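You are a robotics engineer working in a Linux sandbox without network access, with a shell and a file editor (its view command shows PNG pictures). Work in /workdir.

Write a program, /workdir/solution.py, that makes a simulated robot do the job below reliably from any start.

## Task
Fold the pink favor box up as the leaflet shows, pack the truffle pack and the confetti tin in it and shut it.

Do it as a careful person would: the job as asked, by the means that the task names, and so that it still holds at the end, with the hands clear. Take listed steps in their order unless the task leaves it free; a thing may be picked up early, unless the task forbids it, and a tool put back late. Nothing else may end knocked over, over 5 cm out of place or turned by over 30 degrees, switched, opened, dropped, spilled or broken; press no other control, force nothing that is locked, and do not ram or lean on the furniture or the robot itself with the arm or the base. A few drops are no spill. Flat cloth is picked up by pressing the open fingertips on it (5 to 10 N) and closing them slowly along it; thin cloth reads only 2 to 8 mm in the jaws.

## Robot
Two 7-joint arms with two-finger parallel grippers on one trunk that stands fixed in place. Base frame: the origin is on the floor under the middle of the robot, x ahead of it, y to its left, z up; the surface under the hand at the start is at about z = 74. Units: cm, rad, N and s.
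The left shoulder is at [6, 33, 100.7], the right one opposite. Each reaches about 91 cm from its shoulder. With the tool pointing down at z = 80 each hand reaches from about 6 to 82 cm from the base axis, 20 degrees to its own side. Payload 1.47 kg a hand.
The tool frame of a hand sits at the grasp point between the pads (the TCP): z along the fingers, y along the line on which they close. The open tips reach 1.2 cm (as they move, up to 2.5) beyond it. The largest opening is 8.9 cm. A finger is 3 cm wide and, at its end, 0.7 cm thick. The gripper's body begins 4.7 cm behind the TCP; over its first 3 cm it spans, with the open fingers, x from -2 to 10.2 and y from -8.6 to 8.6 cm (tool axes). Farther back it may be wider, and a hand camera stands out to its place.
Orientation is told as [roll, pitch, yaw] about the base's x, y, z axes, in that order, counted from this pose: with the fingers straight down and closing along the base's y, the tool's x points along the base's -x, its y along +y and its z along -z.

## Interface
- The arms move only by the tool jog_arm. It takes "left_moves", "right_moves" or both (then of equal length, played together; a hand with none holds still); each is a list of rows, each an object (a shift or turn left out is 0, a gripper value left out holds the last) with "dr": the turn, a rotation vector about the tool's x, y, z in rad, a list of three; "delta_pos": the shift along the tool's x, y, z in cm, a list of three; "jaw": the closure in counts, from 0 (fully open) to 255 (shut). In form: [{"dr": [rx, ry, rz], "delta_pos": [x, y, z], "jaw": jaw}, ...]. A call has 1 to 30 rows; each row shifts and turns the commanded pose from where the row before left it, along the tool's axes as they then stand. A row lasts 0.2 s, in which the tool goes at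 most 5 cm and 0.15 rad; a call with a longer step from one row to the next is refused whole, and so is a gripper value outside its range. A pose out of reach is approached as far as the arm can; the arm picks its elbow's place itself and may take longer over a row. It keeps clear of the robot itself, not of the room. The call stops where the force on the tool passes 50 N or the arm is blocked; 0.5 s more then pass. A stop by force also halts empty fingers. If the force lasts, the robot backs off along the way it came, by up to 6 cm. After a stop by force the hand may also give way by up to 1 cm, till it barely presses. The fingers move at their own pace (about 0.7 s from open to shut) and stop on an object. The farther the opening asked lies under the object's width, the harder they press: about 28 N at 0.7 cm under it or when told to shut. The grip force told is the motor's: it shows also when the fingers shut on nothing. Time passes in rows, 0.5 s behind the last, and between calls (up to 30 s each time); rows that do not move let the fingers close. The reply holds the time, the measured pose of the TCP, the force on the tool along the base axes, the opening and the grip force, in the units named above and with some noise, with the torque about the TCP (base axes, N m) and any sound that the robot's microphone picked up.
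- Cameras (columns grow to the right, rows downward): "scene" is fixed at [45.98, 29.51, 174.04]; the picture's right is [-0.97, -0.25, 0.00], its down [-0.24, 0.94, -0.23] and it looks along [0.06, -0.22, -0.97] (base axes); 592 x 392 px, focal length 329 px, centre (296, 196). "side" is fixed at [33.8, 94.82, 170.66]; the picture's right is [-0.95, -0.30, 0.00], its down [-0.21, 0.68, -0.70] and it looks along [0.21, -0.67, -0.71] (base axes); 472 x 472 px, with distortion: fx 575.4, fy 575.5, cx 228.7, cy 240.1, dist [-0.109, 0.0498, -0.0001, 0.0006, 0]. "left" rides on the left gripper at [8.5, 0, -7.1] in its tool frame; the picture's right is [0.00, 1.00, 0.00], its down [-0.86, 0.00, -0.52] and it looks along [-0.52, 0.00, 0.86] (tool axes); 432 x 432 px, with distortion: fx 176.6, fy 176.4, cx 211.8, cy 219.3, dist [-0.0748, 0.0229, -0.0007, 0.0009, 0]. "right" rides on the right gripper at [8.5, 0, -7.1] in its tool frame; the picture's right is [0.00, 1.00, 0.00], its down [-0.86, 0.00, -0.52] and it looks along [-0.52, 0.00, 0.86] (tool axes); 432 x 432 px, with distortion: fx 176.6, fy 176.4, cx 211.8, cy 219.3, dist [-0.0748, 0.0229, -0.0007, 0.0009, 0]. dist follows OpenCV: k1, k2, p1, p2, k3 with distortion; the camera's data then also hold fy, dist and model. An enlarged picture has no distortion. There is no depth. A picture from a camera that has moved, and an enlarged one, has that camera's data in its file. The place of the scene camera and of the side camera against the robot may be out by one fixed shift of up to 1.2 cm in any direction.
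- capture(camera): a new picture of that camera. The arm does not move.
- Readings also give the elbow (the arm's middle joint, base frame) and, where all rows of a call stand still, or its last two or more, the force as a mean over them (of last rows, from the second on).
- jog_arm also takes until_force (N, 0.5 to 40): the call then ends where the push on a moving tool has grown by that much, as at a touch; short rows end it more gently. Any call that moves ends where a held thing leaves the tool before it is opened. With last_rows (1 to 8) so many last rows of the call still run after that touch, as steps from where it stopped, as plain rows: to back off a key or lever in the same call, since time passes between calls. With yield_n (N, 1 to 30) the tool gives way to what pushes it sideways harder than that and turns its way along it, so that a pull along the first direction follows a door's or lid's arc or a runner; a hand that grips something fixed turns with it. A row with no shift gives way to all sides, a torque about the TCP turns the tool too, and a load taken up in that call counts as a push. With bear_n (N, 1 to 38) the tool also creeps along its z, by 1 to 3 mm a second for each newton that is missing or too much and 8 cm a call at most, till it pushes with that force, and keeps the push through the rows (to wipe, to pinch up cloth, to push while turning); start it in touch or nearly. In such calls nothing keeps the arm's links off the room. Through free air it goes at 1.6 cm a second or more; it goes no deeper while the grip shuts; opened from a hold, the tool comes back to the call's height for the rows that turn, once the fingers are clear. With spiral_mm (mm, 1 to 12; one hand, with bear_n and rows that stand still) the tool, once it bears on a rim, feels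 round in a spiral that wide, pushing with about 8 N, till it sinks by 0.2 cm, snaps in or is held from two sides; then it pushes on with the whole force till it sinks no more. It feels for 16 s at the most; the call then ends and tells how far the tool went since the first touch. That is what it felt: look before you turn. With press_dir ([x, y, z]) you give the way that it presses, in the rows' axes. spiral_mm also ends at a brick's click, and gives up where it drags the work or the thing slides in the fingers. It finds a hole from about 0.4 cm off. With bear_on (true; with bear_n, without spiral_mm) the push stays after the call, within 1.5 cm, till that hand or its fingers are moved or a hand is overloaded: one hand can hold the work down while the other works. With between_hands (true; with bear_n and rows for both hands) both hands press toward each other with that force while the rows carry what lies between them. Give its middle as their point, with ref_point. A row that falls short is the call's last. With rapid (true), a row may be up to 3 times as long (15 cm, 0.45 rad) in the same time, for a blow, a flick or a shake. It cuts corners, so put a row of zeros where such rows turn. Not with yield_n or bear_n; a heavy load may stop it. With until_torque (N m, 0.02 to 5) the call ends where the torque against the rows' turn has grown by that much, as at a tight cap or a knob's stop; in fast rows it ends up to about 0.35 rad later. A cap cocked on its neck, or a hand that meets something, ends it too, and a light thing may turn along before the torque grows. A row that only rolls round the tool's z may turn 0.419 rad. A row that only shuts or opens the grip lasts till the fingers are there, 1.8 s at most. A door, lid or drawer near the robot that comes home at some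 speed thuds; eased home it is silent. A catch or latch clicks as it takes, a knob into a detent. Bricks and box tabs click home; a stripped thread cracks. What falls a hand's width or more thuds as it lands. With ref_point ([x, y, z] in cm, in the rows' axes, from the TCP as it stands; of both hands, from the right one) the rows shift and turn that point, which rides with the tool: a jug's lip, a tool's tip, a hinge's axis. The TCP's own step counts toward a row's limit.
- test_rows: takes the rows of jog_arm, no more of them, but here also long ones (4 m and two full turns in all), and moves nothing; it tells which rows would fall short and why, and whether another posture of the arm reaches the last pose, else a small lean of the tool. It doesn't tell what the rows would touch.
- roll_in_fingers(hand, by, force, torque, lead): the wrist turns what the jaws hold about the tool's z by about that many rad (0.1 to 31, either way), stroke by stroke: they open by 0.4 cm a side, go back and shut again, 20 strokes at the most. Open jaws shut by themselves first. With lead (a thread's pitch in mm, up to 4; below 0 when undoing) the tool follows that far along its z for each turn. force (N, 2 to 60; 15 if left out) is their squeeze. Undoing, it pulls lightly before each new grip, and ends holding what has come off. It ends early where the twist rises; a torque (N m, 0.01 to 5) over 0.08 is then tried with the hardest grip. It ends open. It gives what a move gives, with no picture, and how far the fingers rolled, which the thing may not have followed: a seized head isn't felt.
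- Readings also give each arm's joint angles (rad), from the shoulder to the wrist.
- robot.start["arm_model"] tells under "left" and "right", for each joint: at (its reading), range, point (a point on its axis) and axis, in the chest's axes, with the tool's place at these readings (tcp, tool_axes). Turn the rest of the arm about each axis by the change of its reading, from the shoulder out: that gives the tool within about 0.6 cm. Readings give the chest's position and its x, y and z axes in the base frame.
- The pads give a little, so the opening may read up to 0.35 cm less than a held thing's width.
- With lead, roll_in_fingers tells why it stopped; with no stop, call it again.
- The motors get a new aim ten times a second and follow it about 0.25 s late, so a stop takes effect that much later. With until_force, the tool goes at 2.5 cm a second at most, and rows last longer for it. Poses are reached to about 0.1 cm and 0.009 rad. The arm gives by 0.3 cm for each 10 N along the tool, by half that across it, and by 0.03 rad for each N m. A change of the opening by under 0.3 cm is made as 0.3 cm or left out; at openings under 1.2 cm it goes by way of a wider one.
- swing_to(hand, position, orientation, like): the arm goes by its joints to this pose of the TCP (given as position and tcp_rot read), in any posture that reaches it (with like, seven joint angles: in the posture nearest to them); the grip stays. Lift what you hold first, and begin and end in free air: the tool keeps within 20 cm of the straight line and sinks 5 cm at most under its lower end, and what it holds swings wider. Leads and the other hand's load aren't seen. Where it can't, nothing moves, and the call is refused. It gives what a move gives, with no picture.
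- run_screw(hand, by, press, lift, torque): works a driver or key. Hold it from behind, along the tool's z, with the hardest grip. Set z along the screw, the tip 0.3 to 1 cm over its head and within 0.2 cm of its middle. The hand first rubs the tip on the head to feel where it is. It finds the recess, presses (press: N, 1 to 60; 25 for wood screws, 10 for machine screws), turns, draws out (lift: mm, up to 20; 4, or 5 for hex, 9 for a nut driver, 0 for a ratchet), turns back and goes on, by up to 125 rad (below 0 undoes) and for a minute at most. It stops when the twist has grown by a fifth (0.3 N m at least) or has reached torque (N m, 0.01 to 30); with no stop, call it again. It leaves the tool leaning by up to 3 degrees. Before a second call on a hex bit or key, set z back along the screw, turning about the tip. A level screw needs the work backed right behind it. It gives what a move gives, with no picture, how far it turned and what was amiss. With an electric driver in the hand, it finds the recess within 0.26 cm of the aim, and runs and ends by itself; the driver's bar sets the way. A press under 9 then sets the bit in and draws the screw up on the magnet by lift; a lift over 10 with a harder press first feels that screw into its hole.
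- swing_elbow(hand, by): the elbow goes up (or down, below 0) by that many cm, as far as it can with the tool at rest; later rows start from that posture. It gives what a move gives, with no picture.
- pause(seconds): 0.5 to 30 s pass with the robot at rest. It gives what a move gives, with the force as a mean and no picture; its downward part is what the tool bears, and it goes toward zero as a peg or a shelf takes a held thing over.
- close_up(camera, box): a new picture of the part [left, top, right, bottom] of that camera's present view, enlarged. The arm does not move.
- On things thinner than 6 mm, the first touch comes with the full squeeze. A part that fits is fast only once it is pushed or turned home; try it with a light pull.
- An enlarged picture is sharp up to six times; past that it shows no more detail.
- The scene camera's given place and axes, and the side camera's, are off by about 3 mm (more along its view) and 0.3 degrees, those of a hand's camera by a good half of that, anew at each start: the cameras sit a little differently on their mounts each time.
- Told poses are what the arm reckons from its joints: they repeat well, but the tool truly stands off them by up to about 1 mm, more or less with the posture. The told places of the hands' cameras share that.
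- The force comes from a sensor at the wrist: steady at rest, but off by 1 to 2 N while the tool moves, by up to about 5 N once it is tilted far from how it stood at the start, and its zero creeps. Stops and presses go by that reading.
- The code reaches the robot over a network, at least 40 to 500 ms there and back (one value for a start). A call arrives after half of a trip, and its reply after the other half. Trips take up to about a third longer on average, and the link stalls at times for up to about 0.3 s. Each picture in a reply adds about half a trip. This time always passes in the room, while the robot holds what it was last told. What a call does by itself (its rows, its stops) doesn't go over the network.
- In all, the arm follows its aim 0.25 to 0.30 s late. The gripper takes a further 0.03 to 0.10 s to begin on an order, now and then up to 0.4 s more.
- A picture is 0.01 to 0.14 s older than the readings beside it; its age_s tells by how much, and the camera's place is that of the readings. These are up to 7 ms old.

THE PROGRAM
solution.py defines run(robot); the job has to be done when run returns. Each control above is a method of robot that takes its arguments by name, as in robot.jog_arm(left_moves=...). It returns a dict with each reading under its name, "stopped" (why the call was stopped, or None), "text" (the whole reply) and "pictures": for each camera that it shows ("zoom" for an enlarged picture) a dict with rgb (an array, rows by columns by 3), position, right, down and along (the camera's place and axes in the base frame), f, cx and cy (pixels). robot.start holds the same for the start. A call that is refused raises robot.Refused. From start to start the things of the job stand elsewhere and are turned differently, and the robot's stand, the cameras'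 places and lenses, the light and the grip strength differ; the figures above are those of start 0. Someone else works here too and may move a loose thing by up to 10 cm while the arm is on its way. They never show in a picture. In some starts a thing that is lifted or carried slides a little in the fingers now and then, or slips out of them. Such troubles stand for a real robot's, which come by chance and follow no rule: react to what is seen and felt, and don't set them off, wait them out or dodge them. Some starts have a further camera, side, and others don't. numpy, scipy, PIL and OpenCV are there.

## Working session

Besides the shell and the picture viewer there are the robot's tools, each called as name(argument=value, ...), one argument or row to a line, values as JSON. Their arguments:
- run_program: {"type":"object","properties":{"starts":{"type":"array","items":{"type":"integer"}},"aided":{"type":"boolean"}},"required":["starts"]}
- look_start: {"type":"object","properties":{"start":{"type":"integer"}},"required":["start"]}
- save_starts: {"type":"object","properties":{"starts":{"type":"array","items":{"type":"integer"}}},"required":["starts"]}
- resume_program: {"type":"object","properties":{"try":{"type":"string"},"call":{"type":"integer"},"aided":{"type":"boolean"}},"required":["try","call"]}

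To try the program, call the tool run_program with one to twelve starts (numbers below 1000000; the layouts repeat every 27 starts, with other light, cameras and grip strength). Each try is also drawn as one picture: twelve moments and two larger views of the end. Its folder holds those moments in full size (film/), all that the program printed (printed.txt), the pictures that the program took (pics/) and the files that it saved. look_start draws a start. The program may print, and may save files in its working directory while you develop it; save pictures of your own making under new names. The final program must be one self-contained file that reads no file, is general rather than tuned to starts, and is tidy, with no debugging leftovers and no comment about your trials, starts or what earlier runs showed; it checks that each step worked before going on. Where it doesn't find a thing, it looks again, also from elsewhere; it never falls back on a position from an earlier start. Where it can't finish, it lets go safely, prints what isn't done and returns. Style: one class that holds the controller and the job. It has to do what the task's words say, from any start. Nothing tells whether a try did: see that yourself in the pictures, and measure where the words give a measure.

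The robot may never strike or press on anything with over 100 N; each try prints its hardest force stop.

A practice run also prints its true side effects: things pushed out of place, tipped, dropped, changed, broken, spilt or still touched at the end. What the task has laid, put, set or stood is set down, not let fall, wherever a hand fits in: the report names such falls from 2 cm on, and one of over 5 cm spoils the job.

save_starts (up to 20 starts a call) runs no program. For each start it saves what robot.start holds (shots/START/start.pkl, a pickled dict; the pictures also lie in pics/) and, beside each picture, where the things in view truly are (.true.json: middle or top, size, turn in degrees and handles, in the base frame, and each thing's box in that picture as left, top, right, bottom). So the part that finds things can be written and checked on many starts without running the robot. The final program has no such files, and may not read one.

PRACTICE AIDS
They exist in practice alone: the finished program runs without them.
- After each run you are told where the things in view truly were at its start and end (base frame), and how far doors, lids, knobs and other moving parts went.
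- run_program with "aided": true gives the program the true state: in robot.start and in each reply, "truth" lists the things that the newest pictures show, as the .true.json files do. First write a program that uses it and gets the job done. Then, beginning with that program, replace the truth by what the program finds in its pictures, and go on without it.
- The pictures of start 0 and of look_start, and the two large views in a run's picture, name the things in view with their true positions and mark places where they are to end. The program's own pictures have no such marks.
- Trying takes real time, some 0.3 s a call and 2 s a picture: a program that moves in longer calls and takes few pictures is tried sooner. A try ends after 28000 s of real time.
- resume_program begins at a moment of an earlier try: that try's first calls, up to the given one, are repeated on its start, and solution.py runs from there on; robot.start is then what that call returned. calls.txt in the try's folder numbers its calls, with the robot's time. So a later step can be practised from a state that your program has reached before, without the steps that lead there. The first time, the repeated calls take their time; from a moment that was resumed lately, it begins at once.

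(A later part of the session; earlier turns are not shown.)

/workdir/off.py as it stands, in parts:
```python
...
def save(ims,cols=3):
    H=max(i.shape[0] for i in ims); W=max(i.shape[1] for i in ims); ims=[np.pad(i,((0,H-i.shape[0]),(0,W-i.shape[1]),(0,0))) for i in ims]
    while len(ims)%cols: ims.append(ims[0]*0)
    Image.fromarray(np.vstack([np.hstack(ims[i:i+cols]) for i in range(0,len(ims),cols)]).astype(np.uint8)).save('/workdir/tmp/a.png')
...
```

```bash
cd /workdir; for s in 26 33 44; do echo == $s; cat runs/071_start$s/printed.txt; ls runs/071_start$s; done
```

```text
== 26
Trouble: the fingers missed the front wall
Trouble: the fingers missed the front wall
Trouble: the fingers missed the front wall
Trouble: the fingers missed the front wall
Not done: its tabs; the back wall, wings and flap; packing the truffle pack; packing the confetti tin; shutting
calls.txt
film
film.png
pics
printed.txt
solution.py
== 33
Trouble: the fingers missed the front wall
Trouble: the fingers missed the front wall
Trouble: the fingers missed the front wall
Trouble: the fingers missed the front wall
Not done: its tabs; the back wall, wings and flap; packing the truffle pack; packing the confetti tin; shutting
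calls.txt
film
film.png
pics
printed.txt
solution.py
== 44
Trouble: the fingers missed the front wall
Trouble: the fingers missed the front wall
Trouble: the fingers missed the front wall
Trouble: the fingers missed the front wall
Not done: its tabs; the back wall, wings and flap; packing the truffle pack; packing the confetti tin; shutting
calls.txt
film
film.png
pics
printed.txt
solution.py
```

```bash
cd /workdir && sed -n 275,355p src/job.py; ls runs/071_start26/pics | tail -30; ls runs/071_start26/film
```

```text
            return self.place(hinge + reach * out + height * UP, attitude(0))

        def press(degrees):
            return self.against(hinge + BOARD * UP + radius * slant(degrees), slant(degrees - 90),
                                attitude(np.interp(degrees, (70, 160), (0, outward))))
        for _ in range(4):
            rest = self.folds[name]
            if rest >= least:
                return
            if rest < 55:
                middle = hinge - (0, 0.9 * (name in WINGS), 0)
                _, arc = self.hook(hand, middle, azimuth, length, camera, 0.1, narrow=name not in SIDES)
                self.move({hand: [arc(26 + 6 * i, 0.11 * i, 0.08 * i * tilt) for i in range(1, 6)]}, step=0.8)
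                self.move({hand: [behind(radius * slant(a) + BOARD * (out + UP)) for a in (70, 100, 70)]}, step=0.8)
                self.move({hand: [behind((0.7 * length + 0.9) * out + (length + z) * UP) for z in (0, 2.5)]}, step=1.5)
                rest = 48
            else:
                self.travel(hand, above(length, 0))
            clear = length * heading(rest)[0] + 1.9
            self.move({hand: [above(clear, length + 2.5), above(clear, radius * heading(rest)[1])]}, step=1.5)
            if self.move({hand: [press(a) for a in np.linspace(rest + 15, peak, 10)]}, step=0.8, until_force=35):
                raise RuntimeError(f'the {name} does not give')
            self.insist(hand, press(peak))
            self.wait(dwell)
            self.move({hand: [press(a) for a in np.linspace(peak, 70, 6)[1:]] + [above(3.0, length)]}, step=1.5)
            self.folds[name] = 0.58 * peak
            self.locate(hand, loose, above=(0, 2 if name in SIDES else 17))
            peak = min(peak + np.clip((least + 3 - self.folds[name]) / 0.6, 0, 12), farthest)
        if self.folds[name] < least - 5:
            raise RuntimeError(f'the {name} does not stay up')

    def fold_sides(self):
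        self.stand_by(self.fore)
        self.locate(self.aft, SIDES)
        if max(self.folds.values()) < 15 and np.any(np.abs(self.lack()) > (1.5, 3.0, 6.0)):
            self.lay_out()
        self.hold(self.fore, (0, -5), -90)
        self.locate(self.aft, SIDES)
        for name in SIDES:
            self.crease(self.aft, name)
        self.stand_by(self.aft)
        self.unhold(self.fore)

    def fold_ear(self, hand, side, end, rest):
        """Take an ear loosely between the pads from above and turn it round its crease."""
        hinge = np.array([side * 8.9, end * 6.35, 2.8])

        def at(degrees, width=1.0, lift=0.0):
            degrees *= side * end
            return self.place(hinge + 4.6 * heading(90 * end + degrees) + lift * UP,
                              stance(degrees - 90 * end * side), width)
        rest = max(rest, -35)
        self.travel(hand, at(rest, 5.5, 5))
        self.move({hand: [at(rest, 5.5, 5), at(rest, 5.5)]}, step=2)
        self.move({hand: at(rest)}, step=0.6)
        self.move({hand: [at(a) for a in np.linspace(rest, 148, 23)[1:]]})
        self.wait(3)
        self.move({hand: [*(at(a) for a in np.linspace(148, 80, 12)[1:]), at(80, 2.5), at(80, 2.5, 9)]})

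    def fold_ears(self):
        for hand, holder, name, end in ((self.aft, self.fore, 'back', 1), (self.fore, self.aft, 'front', -1)):
            ears = {f'far {name} ear': 1, f'near {name} ear': -1}
            self.stand_by(hand)
            self.hold(holder, (3, -15 * end), -90 * end, lean=35, force=12)
            for attempt in range(3):
                self.locate(hand, [*SIDES, *ears], above=(0, 2 * end))
                todo = [ear for ear in ears if ear not in self.bent or self.folds[ear] < 45]
                if not todo:
                    break
                if attempt == 2:
                    raise RuntimeError('an ear does not stay in')
                for ear in todo:
                    self.fold_ear(hand, ears[ear], end, min(self.folds[ear], 15 if ear in self.bent else -10))
                    self.folds[ear] = 82.0
                    self.bent.add(ear)
            self.unhold(holder)

    def right_side(self, hand, side):
        """Nudge a side a little past upright, so that it comes to rest as straight as it can."""
        def at(x, height):
            return self.place((side * x, -2.5, height), stance(-90, 90 - 90 * side, 2.5), 4.0, heading(90 - 90 * side))
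281_right.json
281_right.png
301_right.json
301_right.png
330_right.json
330_right.png
369_right.json
369_right.png
387_right.json
387_right.png
406_right.json
406_right.png
429_right.json
429_right.png
446_right.json
446_right.png
464_right.json
464_right.png
488_right.json
488_right.png
507_right.json
507_right.png
526_right.json
526_right.png
550_right.json
550_right.png
568_right.json
568_right.png
587_right.json
587_right.png
00_0s.png
01_31s.png
02_68s.png
03_102s.png
04_145s.png
05_225s.png
06_306s.png
07_427s.png
08_587s.png
09_726s.png
10_851s.png
11_994s.png
```

View /workdir/runs/071_start26/film.png

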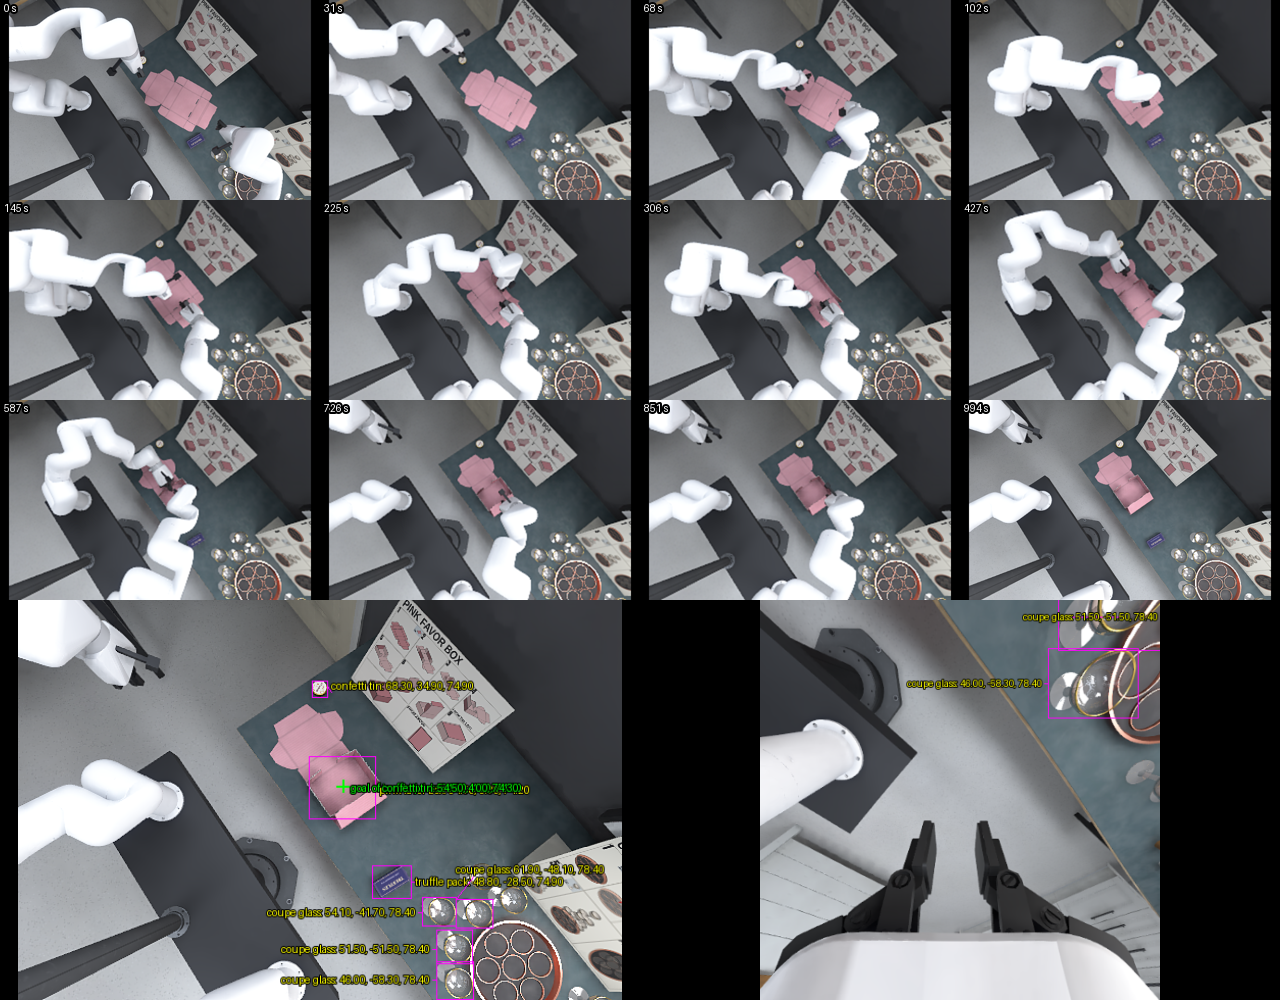

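```bash
cd /workdir && ls runs/071_start26/pics | grep png | tr '\n' ' '; echo; ls runs/071_start33/pics | grep png | tr '\n' ' '; echo; ls runs/071_start44/pics | grep png | tr '\n' ' '; echo;  ls runs/071_start25/pics | grep png | tr '\n' ' '; echo; sed -n 295,372p runs/071_start26/calls.txt | cut -c1-200
```

```text
000_left.png 000_right.png 000_scene.png 000_side.png 004_scene.png 009_right.png 012_right.png 019_left.png 022_left.png 028_left.png 047_right.png 071_left.png 075_left.png 078_left.png 082_left.png 088_right.png 091_right.png 095_right.png 100_left.png 113_left.png 160_left.png 201_left.png 216_left.png 239_left.png 259_right.png 281_right.png 301_right.png 330_right.png 369_right.png 387_right.png 406_right.png 429_right.png 446_right.png 464_right.png 488_right.png 507_right.png 526_right.png 550_right.png 568_right.png 587_right.png 
000_left.png 000_right.png 000_scene.png 000_side.png 004_scene.png 009_right.png 013_right.png 019_left.png 024_right.png 044_right.png 048_right.png 051_right.png 055_right.png 061_left.png 064_left.png 068_left.png 073_right.png 088_right.png 135_right.png 171_right.png 190_right.png 213_right.png 229_left.png 251_left.png 267_left.png 294_left.png 329_left.png 348_left.png 364_left.png 390_left.png 408_left.png 426_left.png 451_left.png 468_left.png 486_left.png 509_left.png 525_left.png 543_left.png 
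000_left.png 000_right.png 000_scene.png 000_side.png 003_scene.png 008_right.png 011_right.png 018_left.png 021_left.png 027_left.png 045_right.png 066_left.png 072_right.png 092_left.png 096_left.png 099_left.png 103_left.png 108_right.png 111_right.png 115_right.png 119_left.png 133_left.png 174_left.png 212_left.png 228_left.png 251_left.png 267_right.png 289_right.png 305_right.png 333_right.png 369_right.png 386_right.png 402_right.png 428_right.png 444_right.png 461_right.png 485_right.png 503_right.png 521_right.png 547_right.png 563_right.png 580_right.png 
000_left.png 000_right.png 000_scene.png 000_side.png 004_scene.png 009_right.png 013_right.png 019_left.png 023_left.png 029_left.png 046_right.png 067_left.png 072_right.png 090_left.png 094_left.png 097_left.png 101_left.png 106_right.png 109_right.png 113_right.png 117_left.png 131_left.png 174_left.png 212_left.png 228_left.png 251_left.png 268_right.png 290_right.png 306_right.png 337_right.png 372_right.png 387_right.png 420_left.png 449_left.png 481_left.png 525_left.png 532_right.png 545_right.png 548_right.png 551_right.png 556_right.png 570_right.png 575_left.png 578_left.png 581_left.png 586_left.png 600_left.png 605_right.png 628_left.png 631_left.png 
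295 553.2 s swing_to
296 554.6 s jog_arm
297 556.5 s jog_arm
298 561.1 s pause
299 562.5 s jog_arm
300 564.0 s jog_arm
301 568.0 s swing_to
302 569.3 s jog_arm
303 570.9 s jog_arm
304 575.6 s jog_arm
305 582.2 s jog_arm
306 583.7 s jog_arm
307 587.1 s jog_arm
308 588.4 s jog_arm
309 589.5 s jog_arm
310 590.5 s jog_arm
311 591.5 s jog_arm
312 593.3 s jog_arm
313 596.1 s jog_arm
314 598.0 s jog_arm
315 599.4 s jog_arm
316 601.5 s jog_arm
317 602.5 s jog_arm
318 604.0 s jog_arm
319 606.4 s swing_to
320 607.4 s jog_arm
321 608.8 s swing_to
322 609.8 s jog_arm
323 610.9 s pause
324 611.0 s capture
325 615.0 s swing_to
326 616.0 s jog_arm
327 619.6 s jog_arm
328 621.8 s jog_arm
329 623.1 s jog_arm
330 624.1 s jog_arm
331 625.0 s jog_arm
332 625.8 s jog_arm
333 626.6 s jog_arm
334 627.5 s jog_arm
335 628.3 s jog_arm
336 630.8 s jog_arm
337 631.8 s jog_arm
338 632.9 s jog_arm
339 636.4 s swing_to
340 637.5 s pause
341 637.6 s capture
342 641.6 s swing_to
343 642.5 s jog_arm
344 646.1 s jog_arm
345 648.4 s jog_arm
346 649.8 s jog_arm
347 650.9 s jog_arm
348 651.7 s jog_arm
349 652.5 s jog_arm
350 653.4 s jog_arm
351 654.2 s jog_arm
352 655.1 s jog_arm
353 655.9 s jog_arm
354 658.6 s jog_arm
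355 659.6 s jog_arm
356 660.8 s jog_arm
357 664.4 s swing_to
358 665.5 s pause
359 665.5 s capture
360 669.5 s swing_to
361 670.4 s jog_arm
362 674.0 s jog_arm
363 676.2 s jog_arm
364 677.7 s jog_arm
365 678.7 s jog_arm
366 679.6 s jog_arm
367 680.4 s jog_arm
368 681.2 s jog_arm
369 683.7 s jog_arm
370 684.7 s jog_arm
371 685.8 s jog_arm
372 689.3 s swing_to
```

```bash
cd /workdir && cat > mont.py <<'EOF'
import sys
from PIL import Image, ImageDraw
out, cols, *files = sys.argv[1:]
cols=int(cols)
ims=[Image.open(f).convert('RGB') for f in files]
w=max(i.width for i in ims); h=max(i.height for i in ims)
M=Image.new('RGB',(w*cols,h*((len(ims)+cols-1)//cols)))
for k,(i,f) in enumerate(zip(ims,files)):
    ImageDraw.Draw(i).text((3,3),f.replace('runs/','').replace('pics/',''),fill=(255,255,0))
    M.paste(i,(w*(k%cols),h*(k//cols)))
M.save(out)
EOF
python3 mont.py /tmp/m.png 4 runs/071_start26/pics/{301,330,369}_right.png runs/071_start33/pics/{294,329}_left.png runs/071_start44/pics/{305,333,369}_right.png runs/071_start25/pics/{306,337,372}_right.png  runs/071_start33/pics/267_left.png; cat src/dev.py; cat res.py; cat mk2.sh; cat src/e.py
```

```text
np.set_printoptions(suppress=True, precision=2, linewidth=160)


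import builtins, json
JOINTS = open('joints.txt', 'a')
LOG = open('log.txt', 'a')


def print(*a):
    text = ' '.join(map(str, a))
    LOG.write(text + '\n'); LOG.flush()
    if text.startswith(('Trouble', 'Not done', 'The box')):
        builtins.print(text[:110])


class Dev(BoxPacker):
    def __init__(self, robot):
        self.truth, self.shown, self.count = {}, {}, 0
        if 'arm_model' not in robot.start:
            robot.start.update(MODEL)
        super().__init__(robot)
        self.note(robot.start)

    def note(self, reply):
        for line in re.findall('heard:.*', reply.get('text', '')):
            print('      SOUND', line[:100])
        if reply.get('stopped') and 'as much as' not in reply['stopped']:
            print('      STOP', reply['stopped'][:150])
        if 'out of reach' in reply.get('text', ''):
            print('      REACH', reply['text'][:300])
        if 'left_joint angles' in reply:
            import inspect
            st = [f.function for f in inspect.stack(0)[1:7] if f.function not in ('note', 'move', 'go', 'attempt', 'run')]
            JOINTS.write(f"{reply['time_s']} {'<'.join(st)} {json.dumps([reply[h + '_joint angles'] for h in HANDS] + [np.round(reply[h + '_contact_force'], 1).tolist() for h in HANDS], separators=(',', ':'))}\n"); JOINTS.flush()
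        for thing in reply.get('truth') or []:
            self.truth[thing['name']] = thing
        return super().note(reply)

    def picture(self, camera, *a):
        p = super().picture(camera, *a)
        self.count += 1
        import pickle
        pickle.dump(dict(camera=camera, truth=self.truth, box=self.box, folds=self.folds, mounts=self.mounts, t=self.reading['time_s']), open('m%03d.pkl' % self.count, 'wb'))
        return p

    def fit(self, *a, **k):
        self.met = super().fit(*a, **k)
        return self.met

    def locate(self, hand, loose=(), *a, **k):
        n = self.count
        p = super().locate(hand, loose, *a, **k)
        self.show(f"see#{self.count - 1}{'!' * (self.count - n - 1)} {self.met:.2f} " + ' '.join(f"{''.join(w[0] for w in x.split()).upper()}={self.folds[x]:.0f}" for x in loose))
        return p

    def take(self, hand, name, camera, grasp, *a):
        print(f"   take {name[:3]} at {self.items[name][0]} true {self.truth.get(name, {}).get('centre')} cam {camera:.0f} {grasp}")
        return super().take(hand, name, camera, grasp, *a)

    def insist(self, hand, waypoint):
        super().insist(hand, waypoint)
        self.show(f'peak F {np.round(self.force(hand))}', hand if 'pink favor box' in self.truth else None)

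    def is_shut(self, hand):
        r = super().is_shut(hand)
        self.show(f"shut? {r} {self.met:.2f} B={self.folds['back']:.0f} L={self.folds['lid']:.0f}")
        return r

    def spot(self, picture, name, height=0.0):
        r = super().spot(picture, name, height)
        if height:
            t = self.truth.get(name, {})
            print(f"   spot {name[:3]} h {height:.1f} {r[0]} at {self.local(np.array([*r[1], 74]))[:2]} {r[2]:.0f} true {self.local(np.array(t.get('centre', (0, 0, 0))))} {t.get('yaw')} tilt {t.get('tilt')}")
        return r

    def restore(self, blob):
        import pickle, zlib, base64
        state = pickle.loads(zlib.decompress(base64.b64decode(blob)))
        self.__dict__.update(state)
        self.set_frame(self.box)

    def calibrate(self):
        super().calibrate()
        self.show(f'calibrated {self.met:.2f} pose {self.box} edge {self.edge} end {self.end}')

    def steps(self):
        def logged(text, step):
            def go():
                import pickle
                pickle.dump({k: getattr(self, k) for k in ('box', 'folds', 'mounts', 'items', 'edge', 'end', 'bare', 'clicks', 'width', 'arms', 'chest', 'bent')}, open('s_%s.pkl' % text.split()[-1], 'wb'))
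                print(f"{self.reading['time_s']:.0f}s == {text}")
                step()
            return go
        return [(t, logged(t, s)) for t, s in super().steps()][self.part]

    part = slice(None)

    def true_pose(self):
        b = self.truth['pink favor box']
        return np.array([*b['centre'][:2], b['yaw']])

    def state(self):
        if 'pink favor box' not in self.truth:
            return ''
        short = lambda n: ''.join(w[0] for w in n[15:].split()) + ('d' if n.endswith(' lid') else '')
        new = {k: v['now'] for k, v in sorted(self.truth.items()) if 'now' in v and abs(v['now'] - self.shown.get(k, 0)) > 0.9}
        self.shown.update(new)
        d = self.box - self.true_pose(); d[2] = (d[2] + 180) % 360 - 180
        return ' '.join(f'{short(k)}={v:.0f}' for k, v in new.items()) + f" err {d} tilt {self.truth['pink favor box']['tilt']}"

    def show(self, label, cam=None):
        if cam:
            self.picture(cam)
        print(f"{self.reading['time_s']:.0f}s {label}: {self.state()}")

    def feel(self, label, hand):
        p, r = self.pose(hand)
        print(f"   {label} {hand} tip {self.local(p + r[:, 2] * tip_reach(self.opening(hand)))} F {self.force(hand)} w {self.opening(hand)}")

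MODEL = {'arm_model': {'left': {'at': [-0.4597, 0.132, -0.245, 1.6343, 0.034, 1.3811, 2.4333], 'range': [[-3.0543, 3.0543], [-2.0246, 2.0595], [-3.0543, 3.0543], [-0.0524, 3.159], [-3.0543, 3.0543], [-1.6581, 3.1067], [-3.0543, 3.0543]], 'point': [[6.0, 33.0, 0.0], [6.0, 33.0, 0.0], [9.45, 34.71, 29.05], [13.41, 38.09, 28.38], [40.22, 60.75, 29.47], [40.22, 60.75, 29.47], [45.98, 65.68, 19.75]], 'axis': [[0.0, 0.0, -1.0], [-0.4437, 0.8962, 0.0], [-0.1179, -0.0584, -0.9913], [-0.646, 0.7627, 0.0319], [-0.7452, -0.6391, 0.1902], [-0.6512, 0.7589, -0.0014], [0.0004, 0.0022, 1.0]], 'tcp': [45.98, 65.64, 4.77], 'tool_axes': [[-1.0, -0.001, 0.0004], [-0.001, 1.0, -0.0022], [-0.0004, -0.0022, -1.0]]}, 'right': {'at': [1.3643, -0.6206, -0.7952, 2.1543, -0.4313, 1.4615, -2.4194], 'range': [[-3.0543, 3.0543], [-2.0246, 2.0595], [-3.0543, 3.0543], [-0.0524, 3.159], [-3.0543, 3.0543], [-1.6581, 3.1067], [-3.0543, 3.0543]], 'point': [[6.0, -33.0, 0.0], [6.0, -33.0, 0.0], [2.51, -49.68, 23.84], [6.79, -47.52, 25.97], [35.06, -26.95, 29.26], [35.06, -26.95, 29.26], [40.77, -21.93, 19.56]], 'axis': [[0.0, 0.0, 1.0], [-0.9788, 0.2049, 0.0], [-0.1192, -0.5692, 0.8135], [-0.5663, 0.712, 0.4152], [0.7463, 0.6567, -0.1085], [-0.6607, 0.7507, -0.0005], [0.0007, 0.0, -1.0]], 'tcp': [40.78, -21.93, 4.58], 'tool_axes': [[-1.0, 0.0005, -0.0007], [0.0005, 1.0, 0.0], [0.0007, 0.0, -1.0]]}}, 'chest position': [0.01, -0.0, 100.71]}
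# res.py <run> <step word>: writes src/state.py, prints the call to resume from
import sys,glob,pickle,zlib,base64,re,numpy as np
d=glob.glob(f'/workdir/runs/{sys.argv[1]}*')[0]; s=pickle.load(open(f'{d}/s_{sys.argv[2]}.pkl','rb'))
t=[float(l.split('s ==')[0]) for l in open(d+'/log.txt') if ' == ' in l and l.split()[-1]==sys.argv[2]][-1]
calls=[(int(l.split()[0]),float(l.split()[1])) for l in open(d+'/calls.txt') if l[0].isdigit()]
print(d.split('/')[-1],[c for c in calls if abs(c[1]-t)<0.7])
open('/workdir/src/state.py','w').write('\nSTATE = %r\n'%base64.b64encode(zlib.compress(pickle.dumps(s,2))).decode())
#!/bin/bash
# mk2.sh            -> final program;  mk2.sh e  -> development build with src/e.py
cd /workdir/src
if [ $# -eq 0 ]; then cat head.py arm.py sight.py room.py job.py tail.py > ../solution.py; else cat head.py arm.py sight.py room.py job.py dev.py state.py $1.py > ../solution.py; fi
cd ..; python3 -c "import runpy; runpy.run_path('solution.py'); print('built')"


def run(robot):
    j = Dev(robot); j.run()
```

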